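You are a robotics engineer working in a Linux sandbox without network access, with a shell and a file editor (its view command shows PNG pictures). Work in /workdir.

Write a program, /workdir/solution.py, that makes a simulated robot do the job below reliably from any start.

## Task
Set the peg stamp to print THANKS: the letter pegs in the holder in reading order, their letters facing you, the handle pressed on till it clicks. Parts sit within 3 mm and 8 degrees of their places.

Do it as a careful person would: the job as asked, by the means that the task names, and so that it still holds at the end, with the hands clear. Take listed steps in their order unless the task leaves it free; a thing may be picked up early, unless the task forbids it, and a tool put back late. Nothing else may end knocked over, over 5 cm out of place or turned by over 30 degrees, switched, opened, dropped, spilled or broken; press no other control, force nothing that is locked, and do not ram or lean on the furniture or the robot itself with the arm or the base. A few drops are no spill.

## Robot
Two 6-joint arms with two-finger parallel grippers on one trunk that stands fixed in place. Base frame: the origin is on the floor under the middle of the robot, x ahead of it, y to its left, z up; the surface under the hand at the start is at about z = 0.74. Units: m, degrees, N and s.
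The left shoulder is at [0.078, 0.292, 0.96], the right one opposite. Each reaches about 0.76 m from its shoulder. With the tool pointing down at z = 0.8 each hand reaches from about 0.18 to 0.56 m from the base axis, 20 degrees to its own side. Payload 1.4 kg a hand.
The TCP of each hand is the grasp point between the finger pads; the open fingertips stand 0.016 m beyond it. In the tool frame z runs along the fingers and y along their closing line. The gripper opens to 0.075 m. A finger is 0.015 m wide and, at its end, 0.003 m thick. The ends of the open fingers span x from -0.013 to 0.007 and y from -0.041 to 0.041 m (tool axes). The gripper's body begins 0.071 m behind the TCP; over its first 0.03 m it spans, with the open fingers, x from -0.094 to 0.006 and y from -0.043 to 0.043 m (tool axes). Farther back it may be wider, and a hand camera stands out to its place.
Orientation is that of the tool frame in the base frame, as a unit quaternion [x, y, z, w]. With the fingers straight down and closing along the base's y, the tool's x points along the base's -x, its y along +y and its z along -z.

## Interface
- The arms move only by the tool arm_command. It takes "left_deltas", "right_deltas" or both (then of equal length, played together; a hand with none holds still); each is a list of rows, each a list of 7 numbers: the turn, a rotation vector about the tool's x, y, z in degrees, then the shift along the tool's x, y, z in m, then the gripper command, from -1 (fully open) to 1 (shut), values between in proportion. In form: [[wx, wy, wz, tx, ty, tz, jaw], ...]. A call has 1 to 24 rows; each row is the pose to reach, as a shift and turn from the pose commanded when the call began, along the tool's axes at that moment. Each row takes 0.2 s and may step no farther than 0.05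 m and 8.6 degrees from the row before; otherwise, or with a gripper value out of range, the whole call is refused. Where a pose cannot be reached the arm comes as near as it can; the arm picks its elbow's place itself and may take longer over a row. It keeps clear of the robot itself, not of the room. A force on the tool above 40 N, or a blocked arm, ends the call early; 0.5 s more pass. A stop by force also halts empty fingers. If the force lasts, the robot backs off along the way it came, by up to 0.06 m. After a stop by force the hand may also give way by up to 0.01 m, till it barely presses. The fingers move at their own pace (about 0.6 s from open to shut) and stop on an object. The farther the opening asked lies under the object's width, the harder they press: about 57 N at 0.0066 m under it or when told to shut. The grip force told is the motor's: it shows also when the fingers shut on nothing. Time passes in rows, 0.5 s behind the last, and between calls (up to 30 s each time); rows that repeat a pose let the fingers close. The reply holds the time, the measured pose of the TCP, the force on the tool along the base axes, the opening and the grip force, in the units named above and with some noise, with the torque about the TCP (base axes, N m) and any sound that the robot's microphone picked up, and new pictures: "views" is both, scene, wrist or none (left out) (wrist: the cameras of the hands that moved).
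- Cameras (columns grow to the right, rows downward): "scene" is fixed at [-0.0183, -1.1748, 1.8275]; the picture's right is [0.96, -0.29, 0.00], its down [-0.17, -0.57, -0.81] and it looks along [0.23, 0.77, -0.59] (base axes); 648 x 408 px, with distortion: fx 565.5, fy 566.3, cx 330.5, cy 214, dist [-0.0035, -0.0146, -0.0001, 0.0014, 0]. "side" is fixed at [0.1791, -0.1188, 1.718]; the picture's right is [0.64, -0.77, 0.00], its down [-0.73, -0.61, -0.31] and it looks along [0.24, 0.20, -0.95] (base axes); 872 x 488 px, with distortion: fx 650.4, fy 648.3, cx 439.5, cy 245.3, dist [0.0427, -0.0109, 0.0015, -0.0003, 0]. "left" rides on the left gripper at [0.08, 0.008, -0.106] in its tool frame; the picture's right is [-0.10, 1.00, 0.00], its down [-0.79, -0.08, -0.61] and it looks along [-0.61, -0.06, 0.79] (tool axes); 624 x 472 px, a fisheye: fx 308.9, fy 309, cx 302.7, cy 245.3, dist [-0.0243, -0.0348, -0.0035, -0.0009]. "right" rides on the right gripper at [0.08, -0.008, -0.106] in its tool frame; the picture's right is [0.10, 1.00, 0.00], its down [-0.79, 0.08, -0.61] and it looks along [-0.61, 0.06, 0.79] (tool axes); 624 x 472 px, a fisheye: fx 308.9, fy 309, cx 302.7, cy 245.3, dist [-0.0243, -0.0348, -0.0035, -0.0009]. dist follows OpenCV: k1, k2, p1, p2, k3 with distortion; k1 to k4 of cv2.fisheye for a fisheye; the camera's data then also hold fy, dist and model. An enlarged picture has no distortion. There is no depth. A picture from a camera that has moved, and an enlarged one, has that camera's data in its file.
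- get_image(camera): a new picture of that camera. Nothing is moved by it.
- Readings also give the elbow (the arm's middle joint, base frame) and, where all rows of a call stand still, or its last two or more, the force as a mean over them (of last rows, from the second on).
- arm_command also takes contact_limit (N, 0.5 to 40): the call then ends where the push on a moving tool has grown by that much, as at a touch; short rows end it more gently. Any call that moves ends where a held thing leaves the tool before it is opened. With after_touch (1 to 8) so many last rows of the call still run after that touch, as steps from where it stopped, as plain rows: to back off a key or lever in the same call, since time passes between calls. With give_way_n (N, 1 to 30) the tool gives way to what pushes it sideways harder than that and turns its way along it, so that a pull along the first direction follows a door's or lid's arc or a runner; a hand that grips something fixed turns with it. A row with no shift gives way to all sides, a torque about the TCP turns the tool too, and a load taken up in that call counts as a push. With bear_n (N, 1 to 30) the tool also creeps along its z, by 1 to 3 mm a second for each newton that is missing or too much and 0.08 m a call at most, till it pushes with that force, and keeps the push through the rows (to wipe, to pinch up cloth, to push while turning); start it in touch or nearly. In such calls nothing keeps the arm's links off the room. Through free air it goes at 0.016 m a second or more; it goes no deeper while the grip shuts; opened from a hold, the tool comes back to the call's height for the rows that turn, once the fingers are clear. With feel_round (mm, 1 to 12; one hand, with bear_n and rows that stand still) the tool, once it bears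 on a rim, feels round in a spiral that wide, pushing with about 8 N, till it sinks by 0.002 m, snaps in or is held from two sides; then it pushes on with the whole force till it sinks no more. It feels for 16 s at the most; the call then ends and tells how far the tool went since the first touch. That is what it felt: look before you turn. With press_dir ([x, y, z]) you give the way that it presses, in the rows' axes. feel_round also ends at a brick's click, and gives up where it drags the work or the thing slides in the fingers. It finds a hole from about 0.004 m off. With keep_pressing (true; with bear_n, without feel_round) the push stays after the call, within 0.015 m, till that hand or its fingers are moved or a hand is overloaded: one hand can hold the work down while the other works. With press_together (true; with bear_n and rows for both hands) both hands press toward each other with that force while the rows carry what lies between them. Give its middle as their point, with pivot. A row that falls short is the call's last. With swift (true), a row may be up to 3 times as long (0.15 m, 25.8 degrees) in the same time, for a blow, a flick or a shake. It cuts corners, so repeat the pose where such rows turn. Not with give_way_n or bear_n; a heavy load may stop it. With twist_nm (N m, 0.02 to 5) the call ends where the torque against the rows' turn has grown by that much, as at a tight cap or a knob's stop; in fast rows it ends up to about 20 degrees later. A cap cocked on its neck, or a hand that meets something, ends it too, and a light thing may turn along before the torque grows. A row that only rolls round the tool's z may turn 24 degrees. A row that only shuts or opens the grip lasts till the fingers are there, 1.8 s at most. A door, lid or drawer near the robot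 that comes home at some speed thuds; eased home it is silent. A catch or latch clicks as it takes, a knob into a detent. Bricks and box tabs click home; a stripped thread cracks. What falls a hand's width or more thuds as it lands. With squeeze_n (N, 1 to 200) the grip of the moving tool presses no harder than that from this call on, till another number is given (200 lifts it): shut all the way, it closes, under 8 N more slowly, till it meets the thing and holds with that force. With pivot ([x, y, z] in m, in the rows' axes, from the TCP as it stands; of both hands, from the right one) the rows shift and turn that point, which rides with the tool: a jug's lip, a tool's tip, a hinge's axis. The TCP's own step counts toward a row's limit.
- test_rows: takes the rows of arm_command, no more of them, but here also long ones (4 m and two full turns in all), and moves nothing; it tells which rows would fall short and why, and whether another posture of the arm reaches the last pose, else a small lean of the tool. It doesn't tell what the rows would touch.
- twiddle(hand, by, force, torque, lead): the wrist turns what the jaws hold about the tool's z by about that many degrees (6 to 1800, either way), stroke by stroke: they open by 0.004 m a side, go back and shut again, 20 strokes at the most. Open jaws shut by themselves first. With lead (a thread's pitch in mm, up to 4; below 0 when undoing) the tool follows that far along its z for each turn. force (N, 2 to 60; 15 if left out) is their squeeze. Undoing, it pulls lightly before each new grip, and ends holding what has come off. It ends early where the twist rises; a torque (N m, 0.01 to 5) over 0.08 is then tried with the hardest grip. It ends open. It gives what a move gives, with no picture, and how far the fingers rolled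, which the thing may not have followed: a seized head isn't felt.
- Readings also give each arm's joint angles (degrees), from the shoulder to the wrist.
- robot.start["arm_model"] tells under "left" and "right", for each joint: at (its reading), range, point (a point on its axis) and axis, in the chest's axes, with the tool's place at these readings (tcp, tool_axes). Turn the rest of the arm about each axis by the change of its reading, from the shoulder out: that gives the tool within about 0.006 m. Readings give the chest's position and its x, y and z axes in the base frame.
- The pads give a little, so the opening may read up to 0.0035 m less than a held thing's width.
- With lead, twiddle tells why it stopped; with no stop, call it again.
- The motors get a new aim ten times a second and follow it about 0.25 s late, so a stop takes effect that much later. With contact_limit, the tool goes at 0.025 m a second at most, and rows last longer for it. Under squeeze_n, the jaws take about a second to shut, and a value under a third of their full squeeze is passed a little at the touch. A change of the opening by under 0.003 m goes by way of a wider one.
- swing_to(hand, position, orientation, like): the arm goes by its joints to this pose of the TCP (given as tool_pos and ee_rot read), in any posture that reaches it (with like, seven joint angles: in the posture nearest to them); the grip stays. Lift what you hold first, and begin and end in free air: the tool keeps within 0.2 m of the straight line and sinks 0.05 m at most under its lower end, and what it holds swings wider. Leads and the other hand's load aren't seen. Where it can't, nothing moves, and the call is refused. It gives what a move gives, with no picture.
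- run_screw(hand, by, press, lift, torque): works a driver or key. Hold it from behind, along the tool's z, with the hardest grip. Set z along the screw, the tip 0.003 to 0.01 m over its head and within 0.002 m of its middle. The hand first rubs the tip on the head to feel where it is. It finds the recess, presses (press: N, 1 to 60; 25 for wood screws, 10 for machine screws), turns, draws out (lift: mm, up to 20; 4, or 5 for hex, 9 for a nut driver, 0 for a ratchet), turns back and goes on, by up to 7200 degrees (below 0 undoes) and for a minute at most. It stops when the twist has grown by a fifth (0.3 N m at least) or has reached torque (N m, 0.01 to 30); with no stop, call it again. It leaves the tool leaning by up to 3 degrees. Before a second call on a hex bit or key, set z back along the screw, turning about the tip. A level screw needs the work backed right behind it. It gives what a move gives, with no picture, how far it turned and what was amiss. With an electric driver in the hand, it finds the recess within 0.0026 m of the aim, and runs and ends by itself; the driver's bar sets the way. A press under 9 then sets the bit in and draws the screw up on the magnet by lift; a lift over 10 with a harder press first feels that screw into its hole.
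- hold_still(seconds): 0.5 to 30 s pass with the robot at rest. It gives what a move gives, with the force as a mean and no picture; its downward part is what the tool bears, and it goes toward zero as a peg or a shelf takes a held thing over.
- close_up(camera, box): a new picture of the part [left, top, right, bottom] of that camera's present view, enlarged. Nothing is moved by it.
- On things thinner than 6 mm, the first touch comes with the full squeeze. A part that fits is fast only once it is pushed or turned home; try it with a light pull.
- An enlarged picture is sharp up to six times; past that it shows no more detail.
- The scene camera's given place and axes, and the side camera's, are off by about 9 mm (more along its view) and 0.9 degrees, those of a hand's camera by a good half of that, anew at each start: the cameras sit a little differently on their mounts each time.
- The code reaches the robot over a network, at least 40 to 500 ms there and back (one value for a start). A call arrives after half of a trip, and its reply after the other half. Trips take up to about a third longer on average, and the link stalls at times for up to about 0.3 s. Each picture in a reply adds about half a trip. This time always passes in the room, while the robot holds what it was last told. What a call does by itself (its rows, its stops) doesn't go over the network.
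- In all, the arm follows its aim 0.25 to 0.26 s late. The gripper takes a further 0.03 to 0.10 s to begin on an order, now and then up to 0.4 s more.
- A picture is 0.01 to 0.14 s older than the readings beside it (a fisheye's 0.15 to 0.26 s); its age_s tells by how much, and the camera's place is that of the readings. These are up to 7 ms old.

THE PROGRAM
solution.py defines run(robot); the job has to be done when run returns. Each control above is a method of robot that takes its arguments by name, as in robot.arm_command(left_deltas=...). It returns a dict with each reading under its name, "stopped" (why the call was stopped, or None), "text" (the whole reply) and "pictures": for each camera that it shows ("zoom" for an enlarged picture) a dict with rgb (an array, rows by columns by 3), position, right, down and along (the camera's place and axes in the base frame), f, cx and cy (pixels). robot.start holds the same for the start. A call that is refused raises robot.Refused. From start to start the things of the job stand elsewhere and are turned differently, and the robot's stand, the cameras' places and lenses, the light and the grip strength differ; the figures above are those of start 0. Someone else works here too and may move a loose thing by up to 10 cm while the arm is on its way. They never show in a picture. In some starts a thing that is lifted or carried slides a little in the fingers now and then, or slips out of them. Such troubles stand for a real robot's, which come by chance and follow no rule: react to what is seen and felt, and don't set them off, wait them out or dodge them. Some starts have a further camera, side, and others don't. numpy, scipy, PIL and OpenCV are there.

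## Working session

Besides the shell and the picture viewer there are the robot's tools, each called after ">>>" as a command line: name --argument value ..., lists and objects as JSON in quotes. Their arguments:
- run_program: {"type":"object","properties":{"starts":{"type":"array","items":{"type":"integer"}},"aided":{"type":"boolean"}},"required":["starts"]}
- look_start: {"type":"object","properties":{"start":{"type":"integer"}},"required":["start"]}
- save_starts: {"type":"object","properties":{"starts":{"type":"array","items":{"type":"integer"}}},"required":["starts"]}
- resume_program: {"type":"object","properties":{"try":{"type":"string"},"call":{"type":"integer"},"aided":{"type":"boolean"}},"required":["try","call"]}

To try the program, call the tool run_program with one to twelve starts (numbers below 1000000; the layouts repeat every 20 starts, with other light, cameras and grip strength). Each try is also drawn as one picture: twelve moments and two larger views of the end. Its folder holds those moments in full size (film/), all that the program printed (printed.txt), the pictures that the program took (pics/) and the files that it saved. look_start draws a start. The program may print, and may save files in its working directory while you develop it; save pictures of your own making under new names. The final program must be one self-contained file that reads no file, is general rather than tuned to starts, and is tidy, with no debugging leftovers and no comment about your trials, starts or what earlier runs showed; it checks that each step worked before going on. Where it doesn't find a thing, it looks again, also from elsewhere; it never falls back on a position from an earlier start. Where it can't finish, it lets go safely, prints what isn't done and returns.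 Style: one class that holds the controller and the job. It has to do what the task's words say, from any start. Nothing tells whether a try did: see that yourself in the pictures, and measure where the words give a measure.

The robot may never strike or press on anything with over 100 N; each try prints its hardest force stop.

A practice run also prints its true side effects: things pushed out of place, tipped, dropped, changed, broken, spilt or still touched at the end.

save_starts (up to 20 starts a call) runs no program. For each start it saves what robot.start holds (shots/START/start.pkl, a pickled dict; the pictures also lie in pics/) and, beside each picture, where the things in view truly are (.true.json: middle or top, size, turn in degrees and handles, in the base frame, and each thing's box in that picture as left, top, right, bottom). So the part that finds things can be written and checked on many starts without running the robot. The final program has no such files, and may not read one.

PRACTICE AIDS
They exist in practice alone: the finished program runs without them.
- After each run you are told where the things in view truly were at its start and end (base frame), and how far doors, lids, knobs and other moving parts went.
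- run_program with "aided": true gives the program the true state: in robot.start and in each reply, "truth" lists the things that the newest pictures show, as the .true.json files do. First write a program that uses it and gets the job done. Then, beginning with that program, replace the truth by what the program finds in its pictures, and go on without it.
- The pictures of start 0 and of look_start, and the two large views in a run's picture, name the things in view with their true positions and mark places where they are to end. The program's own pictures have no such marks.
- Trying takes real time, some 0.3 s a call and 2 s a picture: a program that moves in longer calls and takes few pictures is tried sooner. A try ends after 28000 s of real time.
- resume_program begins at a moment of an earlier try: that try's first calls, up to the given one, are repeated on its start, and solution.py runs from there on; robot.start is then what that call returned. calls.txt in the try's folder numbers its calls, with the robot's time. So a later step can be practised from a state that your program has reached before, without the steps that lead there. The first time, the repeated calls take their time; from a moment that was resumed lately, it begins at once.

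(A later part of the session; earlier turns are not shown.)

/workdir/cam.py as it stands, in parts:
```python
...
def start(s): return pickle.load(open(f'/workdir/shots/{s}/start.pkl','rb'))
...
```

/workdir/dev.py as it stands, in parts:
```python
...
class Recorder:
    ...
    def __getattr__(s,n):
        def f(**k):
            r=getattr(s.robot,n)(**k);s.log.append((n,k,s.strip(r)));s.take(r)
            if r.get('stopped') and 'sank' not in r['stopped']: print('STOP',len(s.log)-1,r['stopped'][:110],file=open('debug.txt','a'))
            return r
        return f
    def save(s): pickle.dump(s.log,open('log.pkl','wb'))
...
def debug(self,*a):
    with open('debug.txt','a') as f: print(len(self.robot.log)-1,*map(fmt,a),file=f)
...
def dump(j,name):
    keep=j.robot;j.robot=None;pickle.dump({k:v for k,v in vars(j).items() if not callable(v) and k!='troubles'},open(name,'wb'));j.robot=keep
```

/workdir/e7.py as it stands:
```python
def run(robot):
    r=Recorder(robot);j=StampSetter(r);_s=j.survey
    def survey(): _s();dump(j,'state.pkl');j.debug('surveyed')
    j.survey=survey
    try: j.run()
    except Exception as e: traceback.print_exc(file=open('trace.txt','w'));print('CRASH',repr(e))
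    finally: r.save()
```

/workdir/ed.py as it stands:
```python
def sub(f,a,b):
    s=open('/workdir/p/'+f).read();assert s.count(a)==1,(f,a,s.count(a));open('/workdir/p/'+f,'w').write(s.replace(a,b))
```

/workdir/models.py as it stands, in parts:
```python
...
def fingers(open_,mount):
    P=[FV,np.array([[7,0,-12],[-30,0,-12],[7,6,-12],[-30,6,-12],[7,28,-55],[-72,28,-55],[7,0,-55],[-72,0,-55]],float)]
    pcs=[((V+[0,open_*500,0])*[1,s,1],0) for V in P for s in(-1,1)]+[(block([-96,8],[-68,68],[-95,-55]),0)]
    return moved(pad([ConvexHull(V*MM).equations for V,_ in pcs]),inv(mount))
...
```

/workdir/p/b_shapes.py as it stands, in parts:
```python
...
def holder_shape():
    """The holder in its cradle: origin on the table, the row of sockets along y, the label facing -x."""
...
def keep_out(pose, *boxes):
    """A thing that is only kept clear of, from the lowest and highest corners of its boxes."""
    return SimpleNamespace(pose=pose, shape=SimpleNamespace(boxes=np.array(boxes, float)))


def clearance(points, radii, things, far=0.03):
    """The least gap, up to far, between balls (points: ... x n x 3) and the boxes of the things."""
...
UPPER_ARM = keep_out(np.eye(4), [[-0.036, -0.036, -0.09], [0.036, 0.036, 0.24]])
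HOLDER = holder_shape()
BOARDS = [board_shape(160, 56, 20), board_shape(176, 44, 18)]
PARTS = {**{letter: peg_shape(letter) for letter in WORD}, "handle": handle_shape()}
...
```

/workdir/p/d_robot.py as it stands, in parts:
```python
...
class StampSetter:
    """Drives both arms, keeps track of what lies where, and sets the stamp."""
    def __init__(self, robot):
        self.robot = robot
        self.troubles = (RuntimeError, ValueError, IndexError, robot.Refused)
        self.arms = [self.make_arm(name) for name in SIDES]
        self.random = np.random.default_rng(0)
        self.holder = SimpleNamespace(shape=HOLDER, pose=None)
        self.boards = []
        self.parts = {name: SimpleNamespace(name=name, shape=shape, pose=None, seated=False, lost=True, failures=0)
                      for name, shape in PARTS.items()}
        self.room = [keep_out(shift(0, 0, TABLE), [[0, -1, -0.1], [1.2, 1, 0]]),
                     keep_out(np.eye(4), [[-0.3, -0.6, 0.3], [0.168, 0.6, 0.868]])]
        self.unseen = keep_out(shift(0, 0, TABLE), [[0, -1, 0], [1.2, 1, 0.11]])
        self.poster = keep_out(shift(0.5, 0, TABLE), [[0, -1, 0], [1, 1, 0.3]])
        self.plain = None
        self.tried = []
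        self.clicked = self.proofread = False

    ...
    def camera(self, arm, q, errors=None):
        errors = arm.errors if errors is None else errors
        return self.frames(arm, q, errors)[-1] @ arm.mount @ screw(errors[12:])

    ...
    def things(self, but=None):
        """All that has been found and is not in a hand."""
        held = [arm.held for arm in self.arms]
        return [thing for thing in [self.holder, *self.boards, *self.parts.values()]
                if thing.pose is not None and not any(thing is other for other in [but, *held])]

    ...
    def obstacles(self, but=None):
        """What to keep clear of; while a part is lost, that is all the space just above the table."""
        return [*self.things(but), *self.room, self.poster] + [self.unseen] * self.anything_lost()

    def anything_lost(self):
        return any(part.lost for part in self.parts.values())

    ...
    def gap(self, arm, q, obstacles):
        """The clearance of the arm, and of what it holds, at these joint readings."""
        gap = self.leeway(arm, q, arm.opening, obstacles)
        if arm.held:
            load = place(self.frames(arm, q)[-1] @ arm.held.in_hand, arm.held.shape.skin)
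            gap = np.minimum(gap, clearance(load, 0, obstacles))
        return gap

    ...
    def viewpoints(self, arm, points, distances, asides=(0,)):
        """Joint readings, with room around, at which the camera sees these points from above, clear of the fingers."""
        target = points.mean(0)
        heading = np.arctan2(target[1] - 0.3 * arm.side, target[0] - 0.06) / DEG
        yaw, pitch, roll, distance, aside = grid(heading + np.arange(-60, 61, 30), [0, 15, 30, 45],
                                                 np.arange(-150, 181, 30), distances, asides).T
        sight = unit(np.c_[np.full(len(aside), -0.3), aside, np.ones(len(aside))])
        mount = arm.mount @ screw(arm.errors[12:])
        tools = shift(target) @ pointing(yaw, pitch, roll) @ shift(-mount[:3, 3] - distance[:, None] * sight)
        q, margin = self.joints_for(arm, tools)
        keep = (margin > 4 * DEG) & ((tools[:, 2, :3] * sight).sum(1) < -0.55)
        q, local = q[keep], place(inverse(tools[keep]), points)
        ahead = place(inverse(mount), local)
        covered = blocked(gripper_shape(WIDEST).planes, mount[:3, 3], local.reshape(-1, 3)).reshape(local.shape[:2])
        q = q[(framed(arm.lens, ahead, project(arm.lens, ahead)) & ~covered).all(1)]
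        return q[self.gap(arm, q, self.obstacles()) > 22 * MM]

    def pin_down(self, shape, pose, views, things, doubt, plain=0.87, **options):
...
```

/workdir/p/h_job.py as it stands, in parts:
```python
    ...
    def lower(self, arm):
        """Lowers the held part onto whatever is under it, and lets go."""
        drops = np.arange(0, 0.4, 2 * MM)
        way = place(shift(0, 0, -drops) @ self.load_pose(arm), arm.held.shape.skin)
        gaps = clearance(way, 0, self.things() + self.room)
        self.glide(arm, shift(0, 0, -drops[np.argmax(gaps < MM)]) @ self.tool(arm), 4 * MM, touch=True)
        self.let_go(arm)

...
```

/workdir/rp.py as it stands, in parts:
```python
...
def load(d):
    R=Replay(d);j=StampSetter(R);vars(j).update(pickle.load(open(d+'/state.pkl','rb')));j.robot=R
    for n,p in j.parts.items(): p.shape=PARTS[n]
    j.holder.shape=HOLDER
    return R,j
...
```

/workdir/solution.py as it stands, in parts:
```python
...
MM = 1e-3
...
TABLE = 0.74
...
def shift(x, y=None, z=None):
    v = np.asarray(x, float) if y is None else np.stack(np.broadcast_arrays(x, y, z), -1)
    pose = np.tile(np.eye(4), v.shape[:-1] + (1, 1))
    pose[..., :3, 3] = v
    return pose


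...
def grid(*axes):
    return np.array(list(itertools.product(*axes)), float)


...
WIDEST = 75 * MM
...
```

View /workdir/v/m1.png

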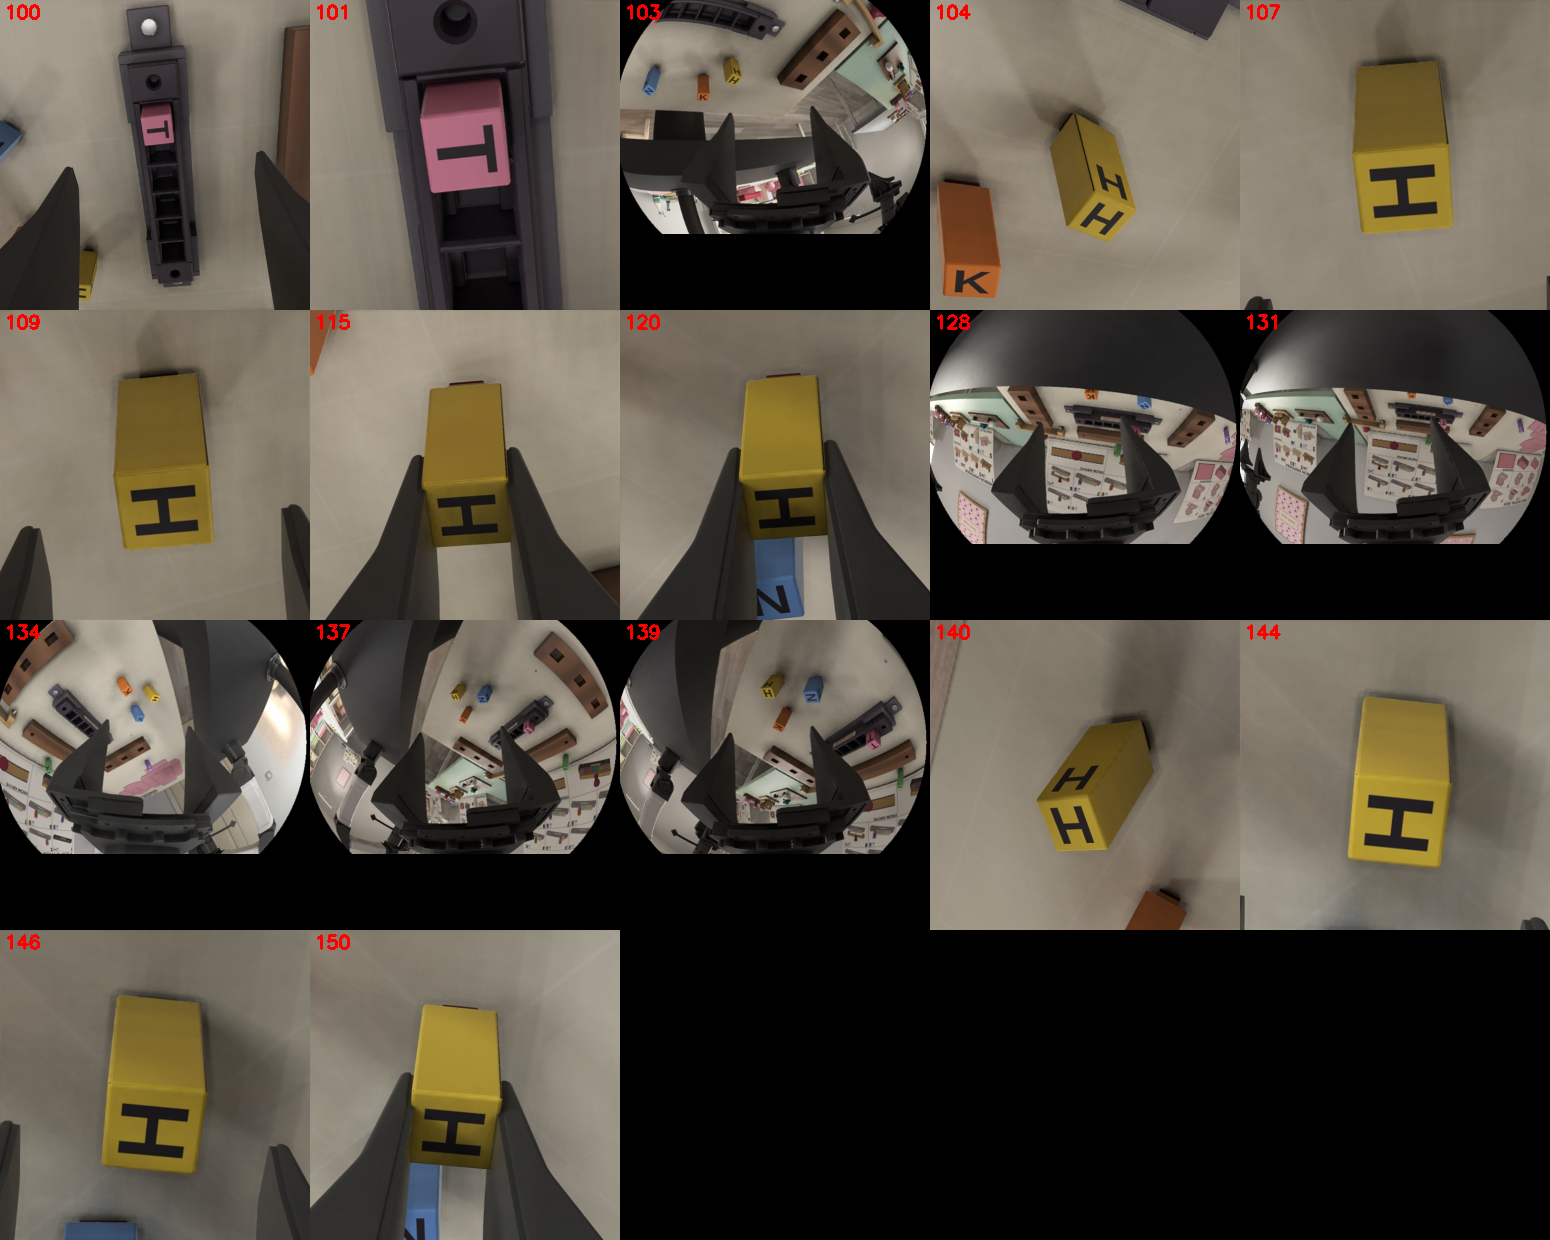

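View /workdir/v/m2.png

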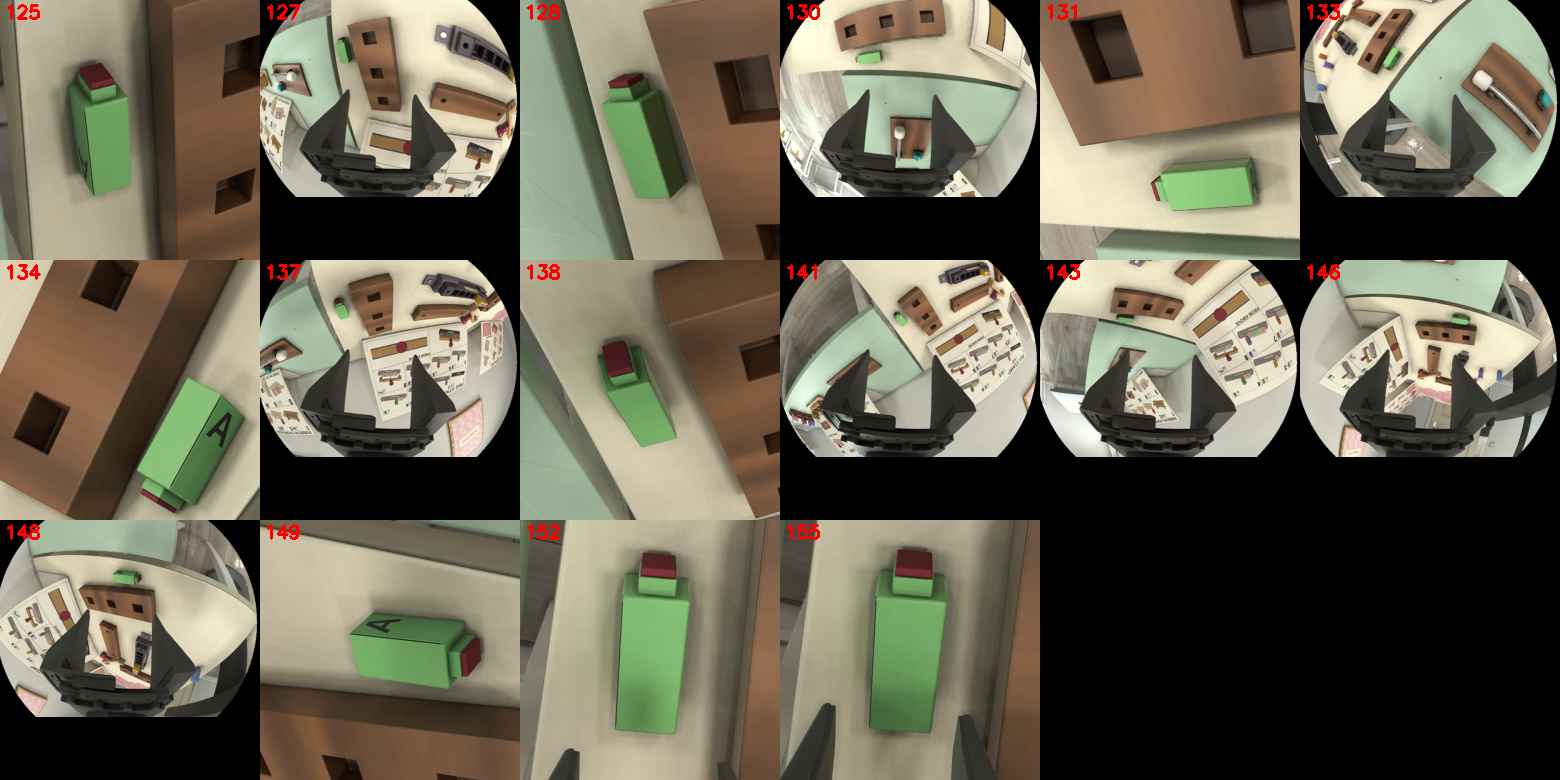

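View /workdir/v/m.png

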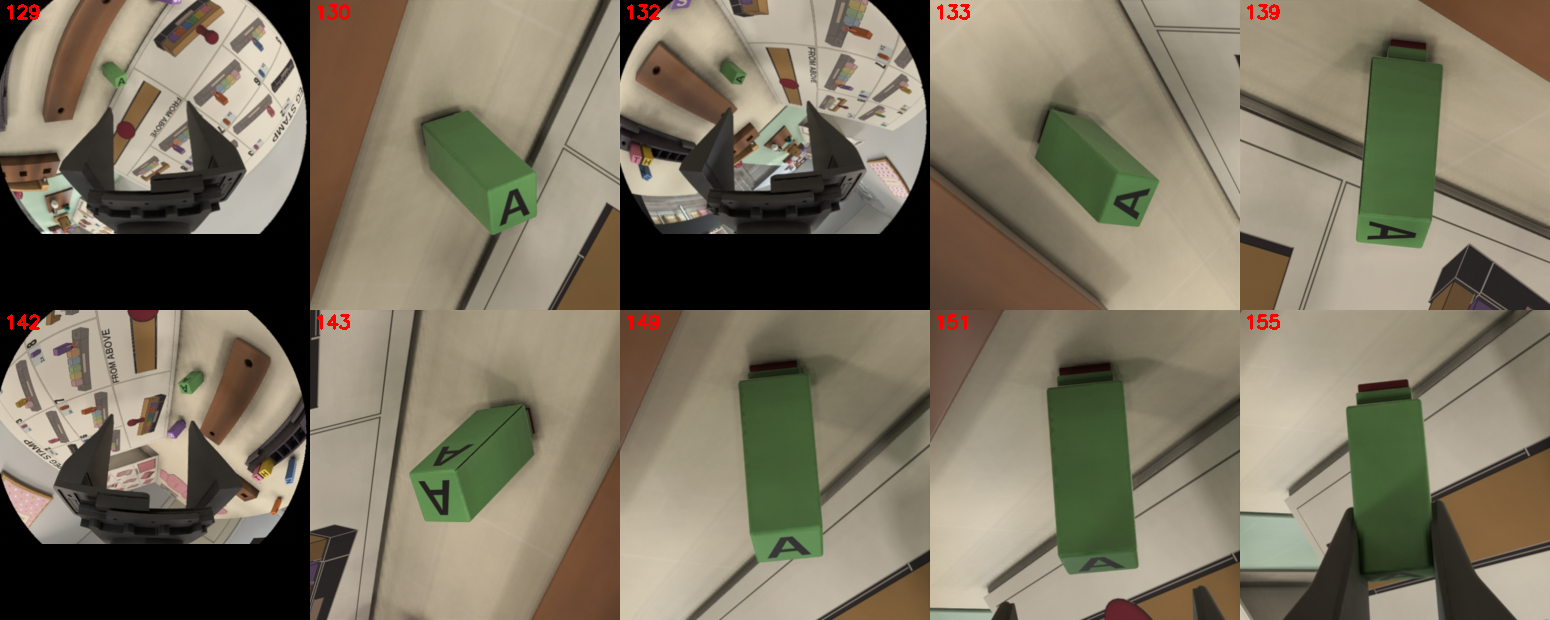

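```bash
cd /workdir; grep "letters A\|TROUBLE\|found A" runs/020_start22/debug.txt runs/020_start42/debug.txt | cut -c1-150; python pq.py 020_start22 | head -3; cat t24.py | head -30
```

```text
runs/020_start22/debug.txt:63 found A [ 0.47 -0.31  0.75] 0.3133
runs/020_start22/debug.txt:141 TROUBLE A could not be measured
runs/020_start22/debug.txt:149 found A [ 0.47 -0.32  0.75] 2.235e-07
runs/020_start22/debug.txt:152 letters A 0.802 [-0.24 -0.27 -1.19 -1.46  0.    0.    0.97 -0.96]
runs/020_start22/debug.txt:175 letters A 0.7147 [ 0.98  0.59 -0.44 -0.27  0.    0.   -0.81 -0.95]
runs/020_start22/debug.txt:178 letters A 0.7758 [ 2.91  1.17 -0.14 -0.58 -0.66  0.   -0.82 -1.9 ]
runs/020_start22/debug.txt:199 TROUBLE something is no longer where it was
runs/020_start22/debug.txt:212 letters A 0.968 [ 2.07  0.53  0.17 -0.41 -0.91  0.    0.   -0.91]
runs/020_start22/debug.txt:369 TROUBLE the word is not set right
runs/020_start22/debug.txt:379 TROUBLE the word is not set right
runs/020_start42/debug.txt:66 found A [ 0.47 -0.31  0.75] -0.2603
runs/020_start42/debug.txt:131 letters A 0.8641 [ 0.   -0.94  0.91  0.    0.71 -0.49 -0.16  0.69]
runs/020_start42/debug.txt:134 letters A 0.7651 [ 0.91  0.   -0.81 -1.9   0.52  1.38  0.57 -1.09]
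runs/020_start42/debug.txt:137 letters A 0.7815 [ 1.38  0.54 -2.   -0.25  0.07  1.04 -2.82 -1.7 ]
runs/020_start42/debug.txt:140 letters A 0.7432 [ 1.39  0.54 -2.94 -0.26 -0.02  0.97 -3.89 -1.81]
runs/020_start42/debug.txt:143 letters A 0.6826 [ 0.39 -0.46 -4.84 -1.74 -0.01  0.99 -4.85 -2.29]
runs/020_start42/debug.txt:165 letters A 0.8748 [ 0.97  0.6  -0.58 -0.35  0.    0.   -0.9  -0.96]
runs/020_start42/debug.txt:168 letters A 0.7271 [ 2.88  1.15 -0.34 -0.71 -0.81  0.   -0.9  -1.87]
runs/020_start42/debug.txt:171 TROUBLE A is not as it was
runs/020_start42/debug.txt:175 letters A 0.8541 [ 1.75  0.46  0.21 -0.41 -0.8   0.    0.   -0.92]
runs/020_start42/debug.txt:180 TROUBLE A is not as it was
runs/020_start42/debug.txt:185 letters A 0.8541 [ 1.69  0.45  0.18 -0.41 -0.8   0.    0.   -0.92]
runs/020_start42/debug.txt:190 TROUBLE A is not as it was
runs/020_start42/debug.txt:195 letters A 0.8952 [ 1.74  0.46  0.21 -0.41 -0.8   0.    0.   -0.92]
runs/020_start42/debug.txt:200 TROUBLE A is not as it was
runs/020_start42/debug.txt:205 letters A 0.802 [ 1.87  0.53  0.25 -0.38 -0.8   0.    0.   -0.92]
runs/020_start42/debug.txt:233 letters A 0.819 [ 2.83  1.24  0.11 -0.5  -0.62  0.   -0.76 -1.82]
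  1 GG..Gz..Gz ....Gz...G z.Gz..Gz.. Gz.Gz..Gz. Gz...Gz.Gz .Gz.Gz.Gz. .Gz..Gz..z .z....z..z z...zz.... ...zz..Gz.
101 .z.z...z.. zz....zz.. ....zz.Gz. Gz.Gz.Gz.G z...G.G.G. Gz..z.z... z...z..... ...Gz.Gz.. z.z....z.. z.......G.
201 .G...G..G. Gz...z.z.. .z..zz...z z......zz. Gz..z.z... z..zz..zz. ........zz ..Gz.Gz..G z...z.z... z...z.....
exec(open('rp.py').read())
def showm(v,shape,pose,occ,k=1):
    im=np.clip(v.image[...,::-1]*215,0,255).astype(np.uint8).copy()
    if k!=1: im=cv2.resize(im,None,fx=k,fy=k,interpolation=cv2.INTER_CUBIC)
    P=outline(shape,pose,v,occ)[0];m=match(shape,pose,v,occ,0.7*MM)
    for u,w,q,r in zip(project(v,place(inverse(v.pose)@pose,P)),m.way,m.quality,m.rim):
        c=(255,200,0) if not r else (0,0,255) if q<=.15 else (0,200,0) if abs(w)<2*m.noise else (255,0,255)
        cv2.circle(im,tuple((((u+.5)*k-.5)*16).astype(int)),20,c,-1,cv2.LINE_AA,4)
    return im
if __name__=='__main__':
  ims=[]
  for s,calls in ((17,[328]),(11,[287,377]),(5,[298])):
    R,j=load(f'runs/014_start{s}');p=j.parts['handle']
    for c in calls:
        while R.log[c][0]!='close_up': c+=1
        v=seen_at(j,R,c)
        start=p.pose if c!=377 else j.seats(p,15*MM)[0]
        f=j.pin_down(p.shape,start,[v],[],spread(4,4),slack=EXACT);print(s,c,fmt(f),v.size,v.f)
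        ims.append(showm(v,p.shape,f.pose,[]))
  mont(ims,2,'v/m.png',1)
```

```bash
cd /workdir; grep -n "self.room\|self.unseen" p/*.py; python - <<'E'
from ed import sub
sub('d_robot.py','''        self.room = [keep_out(shift(0, 0, TABLE), [[0, -1, -0.1], [1.2, 1, 0]]),
                     keep_out(np.eye(4), [[-0.3, -0.6, 0.3], [0.168, 0.6, 0.868]])]
        self.unseen = keep_out(shift(0, 0, TABLE), [[0, -1, 0], [1.2, 1, 0.11]])
''','')
sub('b_shapes.py','''HOLDER = holder_shape()
''','''TRUNK = keep_out(np.eye(4), [[-0.3, -0.6, 0.3], [0.168, 0.6, 0.868]])
TABLETOP = keep_out(shift(0, 0, TABLE), [[0, -1, -0.1], [1.2, 1, 0]])
ABOVE_TABLE = keep_out(shift(0, 0, TABLE), [[0, -1, 0], [1.2, 1, 0.11]])
HOLDER = holder_shape()
''')
sub('d_robot.py','[*self.things(but), *self.room, self.poster] + [self.unseen] * self.anything_lost()','[*self.things(but), TRUNK, TABLETOP, self.poster] + [ABOVE_TABLE] * self.anything_lost()')
sub('h_job.py','self.things() + self.room','[*self.things(), TRUNK, TABLETOP]')
sub('d_robot.py','''        return q[self.gap(arm, q, self.obstacles()) > 22 * MM]
''','''        lines = np.linspace(self.camera(arm, q)[:, :3, 3], target, 12, axis=1)[:, :9]
        return q[(self.gap(arm, q, self.obstacles()) > 22 * MM) & (clearance(lines, 0, [TRUNK]) > 10 * MM)]
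''')
sub('d_robot.py','sees these points from above, clear of the fingers."""','sees these points from above, past fingers and trunk."""')
E
awk 'length>120{print FILENAME":"FNR": "length}' p/*.py
cat > t44.py <<'E'
from rp import *
R,j=load('runs/021_start56')
for x,y in ((.205,.205),(.22,-.09),(.24,0),(.21,.05),(.2,.35),(.68,0)):
    pts=np.array([x,y,.764])+grid([-.014,.014],[-.014,.014],[-.024,.024])
    print(x,y,[len(j.viewpoints(a,pts,[.2,.25,.31],[-.3,0,.3])) for a in j.arms])
print(len(j.viewpoints(j.arms[0],pts+[1,0,0],[.2])))
E
python t44.py
cat > e12.py <<'E'
class Dropper(Recorder):
    """Lets the held part fall at random moments of a carry."""
    def arm_command(s,**k):
        j=s.job;h='left' if 'left_deltas' in k else 'right';arm=[a for a in j.arms if a.name==h][0];rows=np.array(k[h+'_deltas'])
        call=Recorder.__getattr__(s,'arm_command')
        if arm.held and np.abs(rows[:,3:6]).max()>.018 and s.left and s.rng.random()<s.chance*len(rows) :
            s.left-=1;n=s.rng.integers(len(rows))+1;rows=rows[:n]
            rows=np.r_[rows,[rows[-1]]*9];rows[n:n+4,6]=1-2*(arm.opening+.012)/WIDEST
            j.debug('DROP',arm.held.name)
            r=call(**{h+'_deltas':rows[-24:].tolist() if len(rows)<=24 else rows[:24].tolist()})
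            r=call(**{h+'_deltas':[[0]*6+[1]]*4})
            return {**r,'stopped':'the held thing left the hand'}
        return call(**k)
def run(robot):
    r=Dropper(robot);j=StampSetter(r);_s=j.survey;r.job=j;r.rng=np.random.default_rng(int(abs(robot.start['left_tool_pos'][0])*1e4));r.left=4;r.chance=.012
    def survey(): _s();dump(j,'state.pkl');j.debug('surveyed')
    j.survey=survey
    try: j.run()
    except Exception as e: traceback.print_exc(file=open('trace.txt','w'));print('CRASH',repr(e))
    finally: r.save()
E
cat p/[a-z]_*.py dev.py e12.py > solution.py
```

```text
p/d_robot.py:15:        self.room = [keep_out(shift(0, 0, TABLE), [[0, -1, -0.1], [1.2, 1, 0]]),
p/d_robot.py:17:        self.unseen = keep_out(shift(0, 0, TABLE), [[0, -1, 0], [1.2, 1, 0.11]])
p/d_robot.py:101:        return [*self.things(but), *self.room, self.poster] + [self.unseen] * self.anything_lost()
p/h_job.py:69:        gaps = clearance(way, 0, self.things() + self.room)
p/d_robot.py:283: 121
0.205 0.205 [265, 226]
0.22 -0.09 [571, 572]
0.24 0 [732, 773]
0.21 0.05 [503, 527]
0.2 0.35 [185, 45]
0.68 0 [32, 40]
0
```

```bash
cd /workdir && ls && cat build.sh && wc -l p/*.py solution.py v/final_a.py && cat e12.py && sed -n 275,310p p/d_robot.py
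```

```text
build.sh
bundle.py
cache.py
cam.py
col.py
dev.py
e1.py
e10.py
e11.py
e12.py
e2.py
e3.py
e4.py
e5.py
e6.py
e7.py
e8.py
e9.py
ed.py
kin.py
lay.py
lg.py
models.py
mont.py
p
pc.py
pics
pnp0.py
pq.py
rp.py
runs
shots
sm.py
solution.py
src
start0
t1.py
t10.py
t11.py
t12.py
t13.py
t14.py
t15.py
t16.py
t17.py
t18.py
t19.py
t2.py
t20.py
t21.py
t22.py
t23.py
t24.py
t25.py
t26.py
t27.py
t28.py
t29.py
t3.py
t30.py
t31.py
t32.py
t33.py
t34.py
t35.py
t36.py
t37.py
t38.py
t39.py
t4.py
t40.py
t41.py
t42.py
t43.py
t44.py
t5.py
t6.py
t7.py
t8.py
t9.py
v
#!/bin/bash
# dev: ./build.sh dev ; final: ./build.sh
cd /workdir
if [ "$1" = dev ]; then cat p/[a-z]_*.py dev.py e7.py > solution.py
else cat p/[a-z]_*.py | grep -v '^ *self\.debug(' > solution.py; printf '\n\ndef run(robot):\n    StampSetter(robot).run()\n' >> solution.py; fi
python -c "import ast;ast.parse(open('solution.py').read())" && wc -l solution.py
   171 p/a_geometry.py
   222 p/b_shapes.py
   293 p/c_vision.py
   411 p/d_robot.py
   103 p/e_find.py
    86 p/f_plan.py
   296 p/g_handle.py
    92 p/h_job.py
  1722 solution.py
  1661 v/final_a.py
  5057 total
class Dropper(Recorder):
    """Lets the held part fall at random moments of a carry."""
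    def arm_command(s,**k):
        j=s.job;h='left' if 'left_deltas' in k else 'right';arm=[a for a in j.arms if a.name==h][0];rows=np.array(k[h+'_deltas'])
        call=Recorder.__getattr__(s,'arm_command')
        if arm.held and np.abs(rows[:,3:6]).max()>.018 and s.left and s.rng.random()<s.chance*len(rows) :
            s.left-=1;n=s.rng.integers(len(rows))+1;rows=rows[:n]
            rows=np.r_[rows,[rows[-1]]*9];rows[n:n+4,6]=1-2*(arm.opening+.012)/WIDEST
            j.debug('DROP',arm.held.name)
            r=call(**{h+'_deltas':rows[-24:].tolist() if len(rows)<=24 else rows[:24].tolist()})
            r=call(**{h+'_deltas':[[0]*6+[1]]*4})
            return {**r,'stopped':'the held thing left the hand'}
        return call(**k)
def run(robot):
    r=Dropper(robot);j=StampSetter(r);_s=j.survey;r.job=j;r.rng=np.random.default_rng(int(abs(robot.start['left_tool_pos'][0])*1e4));r.left=4;r.chance=.012
    def survey(): _s();dump(j,'state.pkl');j.debug('surveyed')
    j.survey=survey
    try: j.run()
    except Exception as e: traceback.print_exc(file=open('trace.txt','w'));print('CRASH',repr(e))
    finally: r.save()
    @staticmethod
    def around(thing, margin, pose=None):
        """Corners of a box around a thing."""
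        corners = thing.shape.corners
        box = grid(*np.c_[corners.min(0) - margin, corners.max(0) + margin])
        return place(thing.pose if pose is None else pose, box)

    def viewpoints(self, arm, points, distances, asides=(0,)):
        """Joint readings, with room around, at which the camera sees these points from above, past fingers and trunk."""
        target = points.mean(0)
        heading = np.arctan2(target[1] - 0.3 * arm.side, target[0] - 0.06) / DEG
        yaw, pitch, roll, distance, aside = grid(heading + np.arange(-60, 61, 30), [0, 15, 30, 45],
                                                 np.arange(-150, 181, 30), distances, asides).T
        sight = unit(np.c_[np.full(len(aside), -0.3), aside, np.ones(len(aside))])
        mount = arm.mount @ screw(arm.errors[12:])
        tools = shift(target) @ pointing(yaw, pitch, roll) @ shift(-mount[:3, 3] - distance[:, None] * sight)
        q, margin = self.joints_for(arm, tools)
        keep = (margin > 4 * DEG) & ((tools[:, 2, :3] * sight).sum(1) < -0.55)
        q, local = q[keep], place(inverse(tools[keep]), points)
        ahead = place(inverse(mount), local)
        covered = blocked(gripper_shape(WIDEST).planes, mount[:3, 3], local.reshape(-1, 3)).reshape(local.shape[:2])
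        q = q[(framed(arm.lens, ahead, project(arm.lens, ahead)) & ~covered).all(1)]
        lines = np.linspace(self.camera(arm, q)[:, :3, 3], target, 12, axis=1)[:, :9]
        return q[(self.gap(arm, q, self.obstacles()) > 22 * MM) & (clearance(lines, 0, [TRUNK]) > 10 * MM)]

    def pin_down(self, shape, pose, views, things, doubt, plain=0.87, **options):
        """The best fit from the expected pose and, unless that is plainly right, from searches around it."""
        best = fit(shape, pose, views, things, doubt, **options)
        for _ in range(3):
            if best.score < plain:
                start = hunt(shape, pose, views, things, doubt, self.random)
                found = fit(shape, start, views, things, doubt, pose, **options)
                best = found if found.score > best.score else best
        return best

    # ------------------------------------------------------------ calibrating
```

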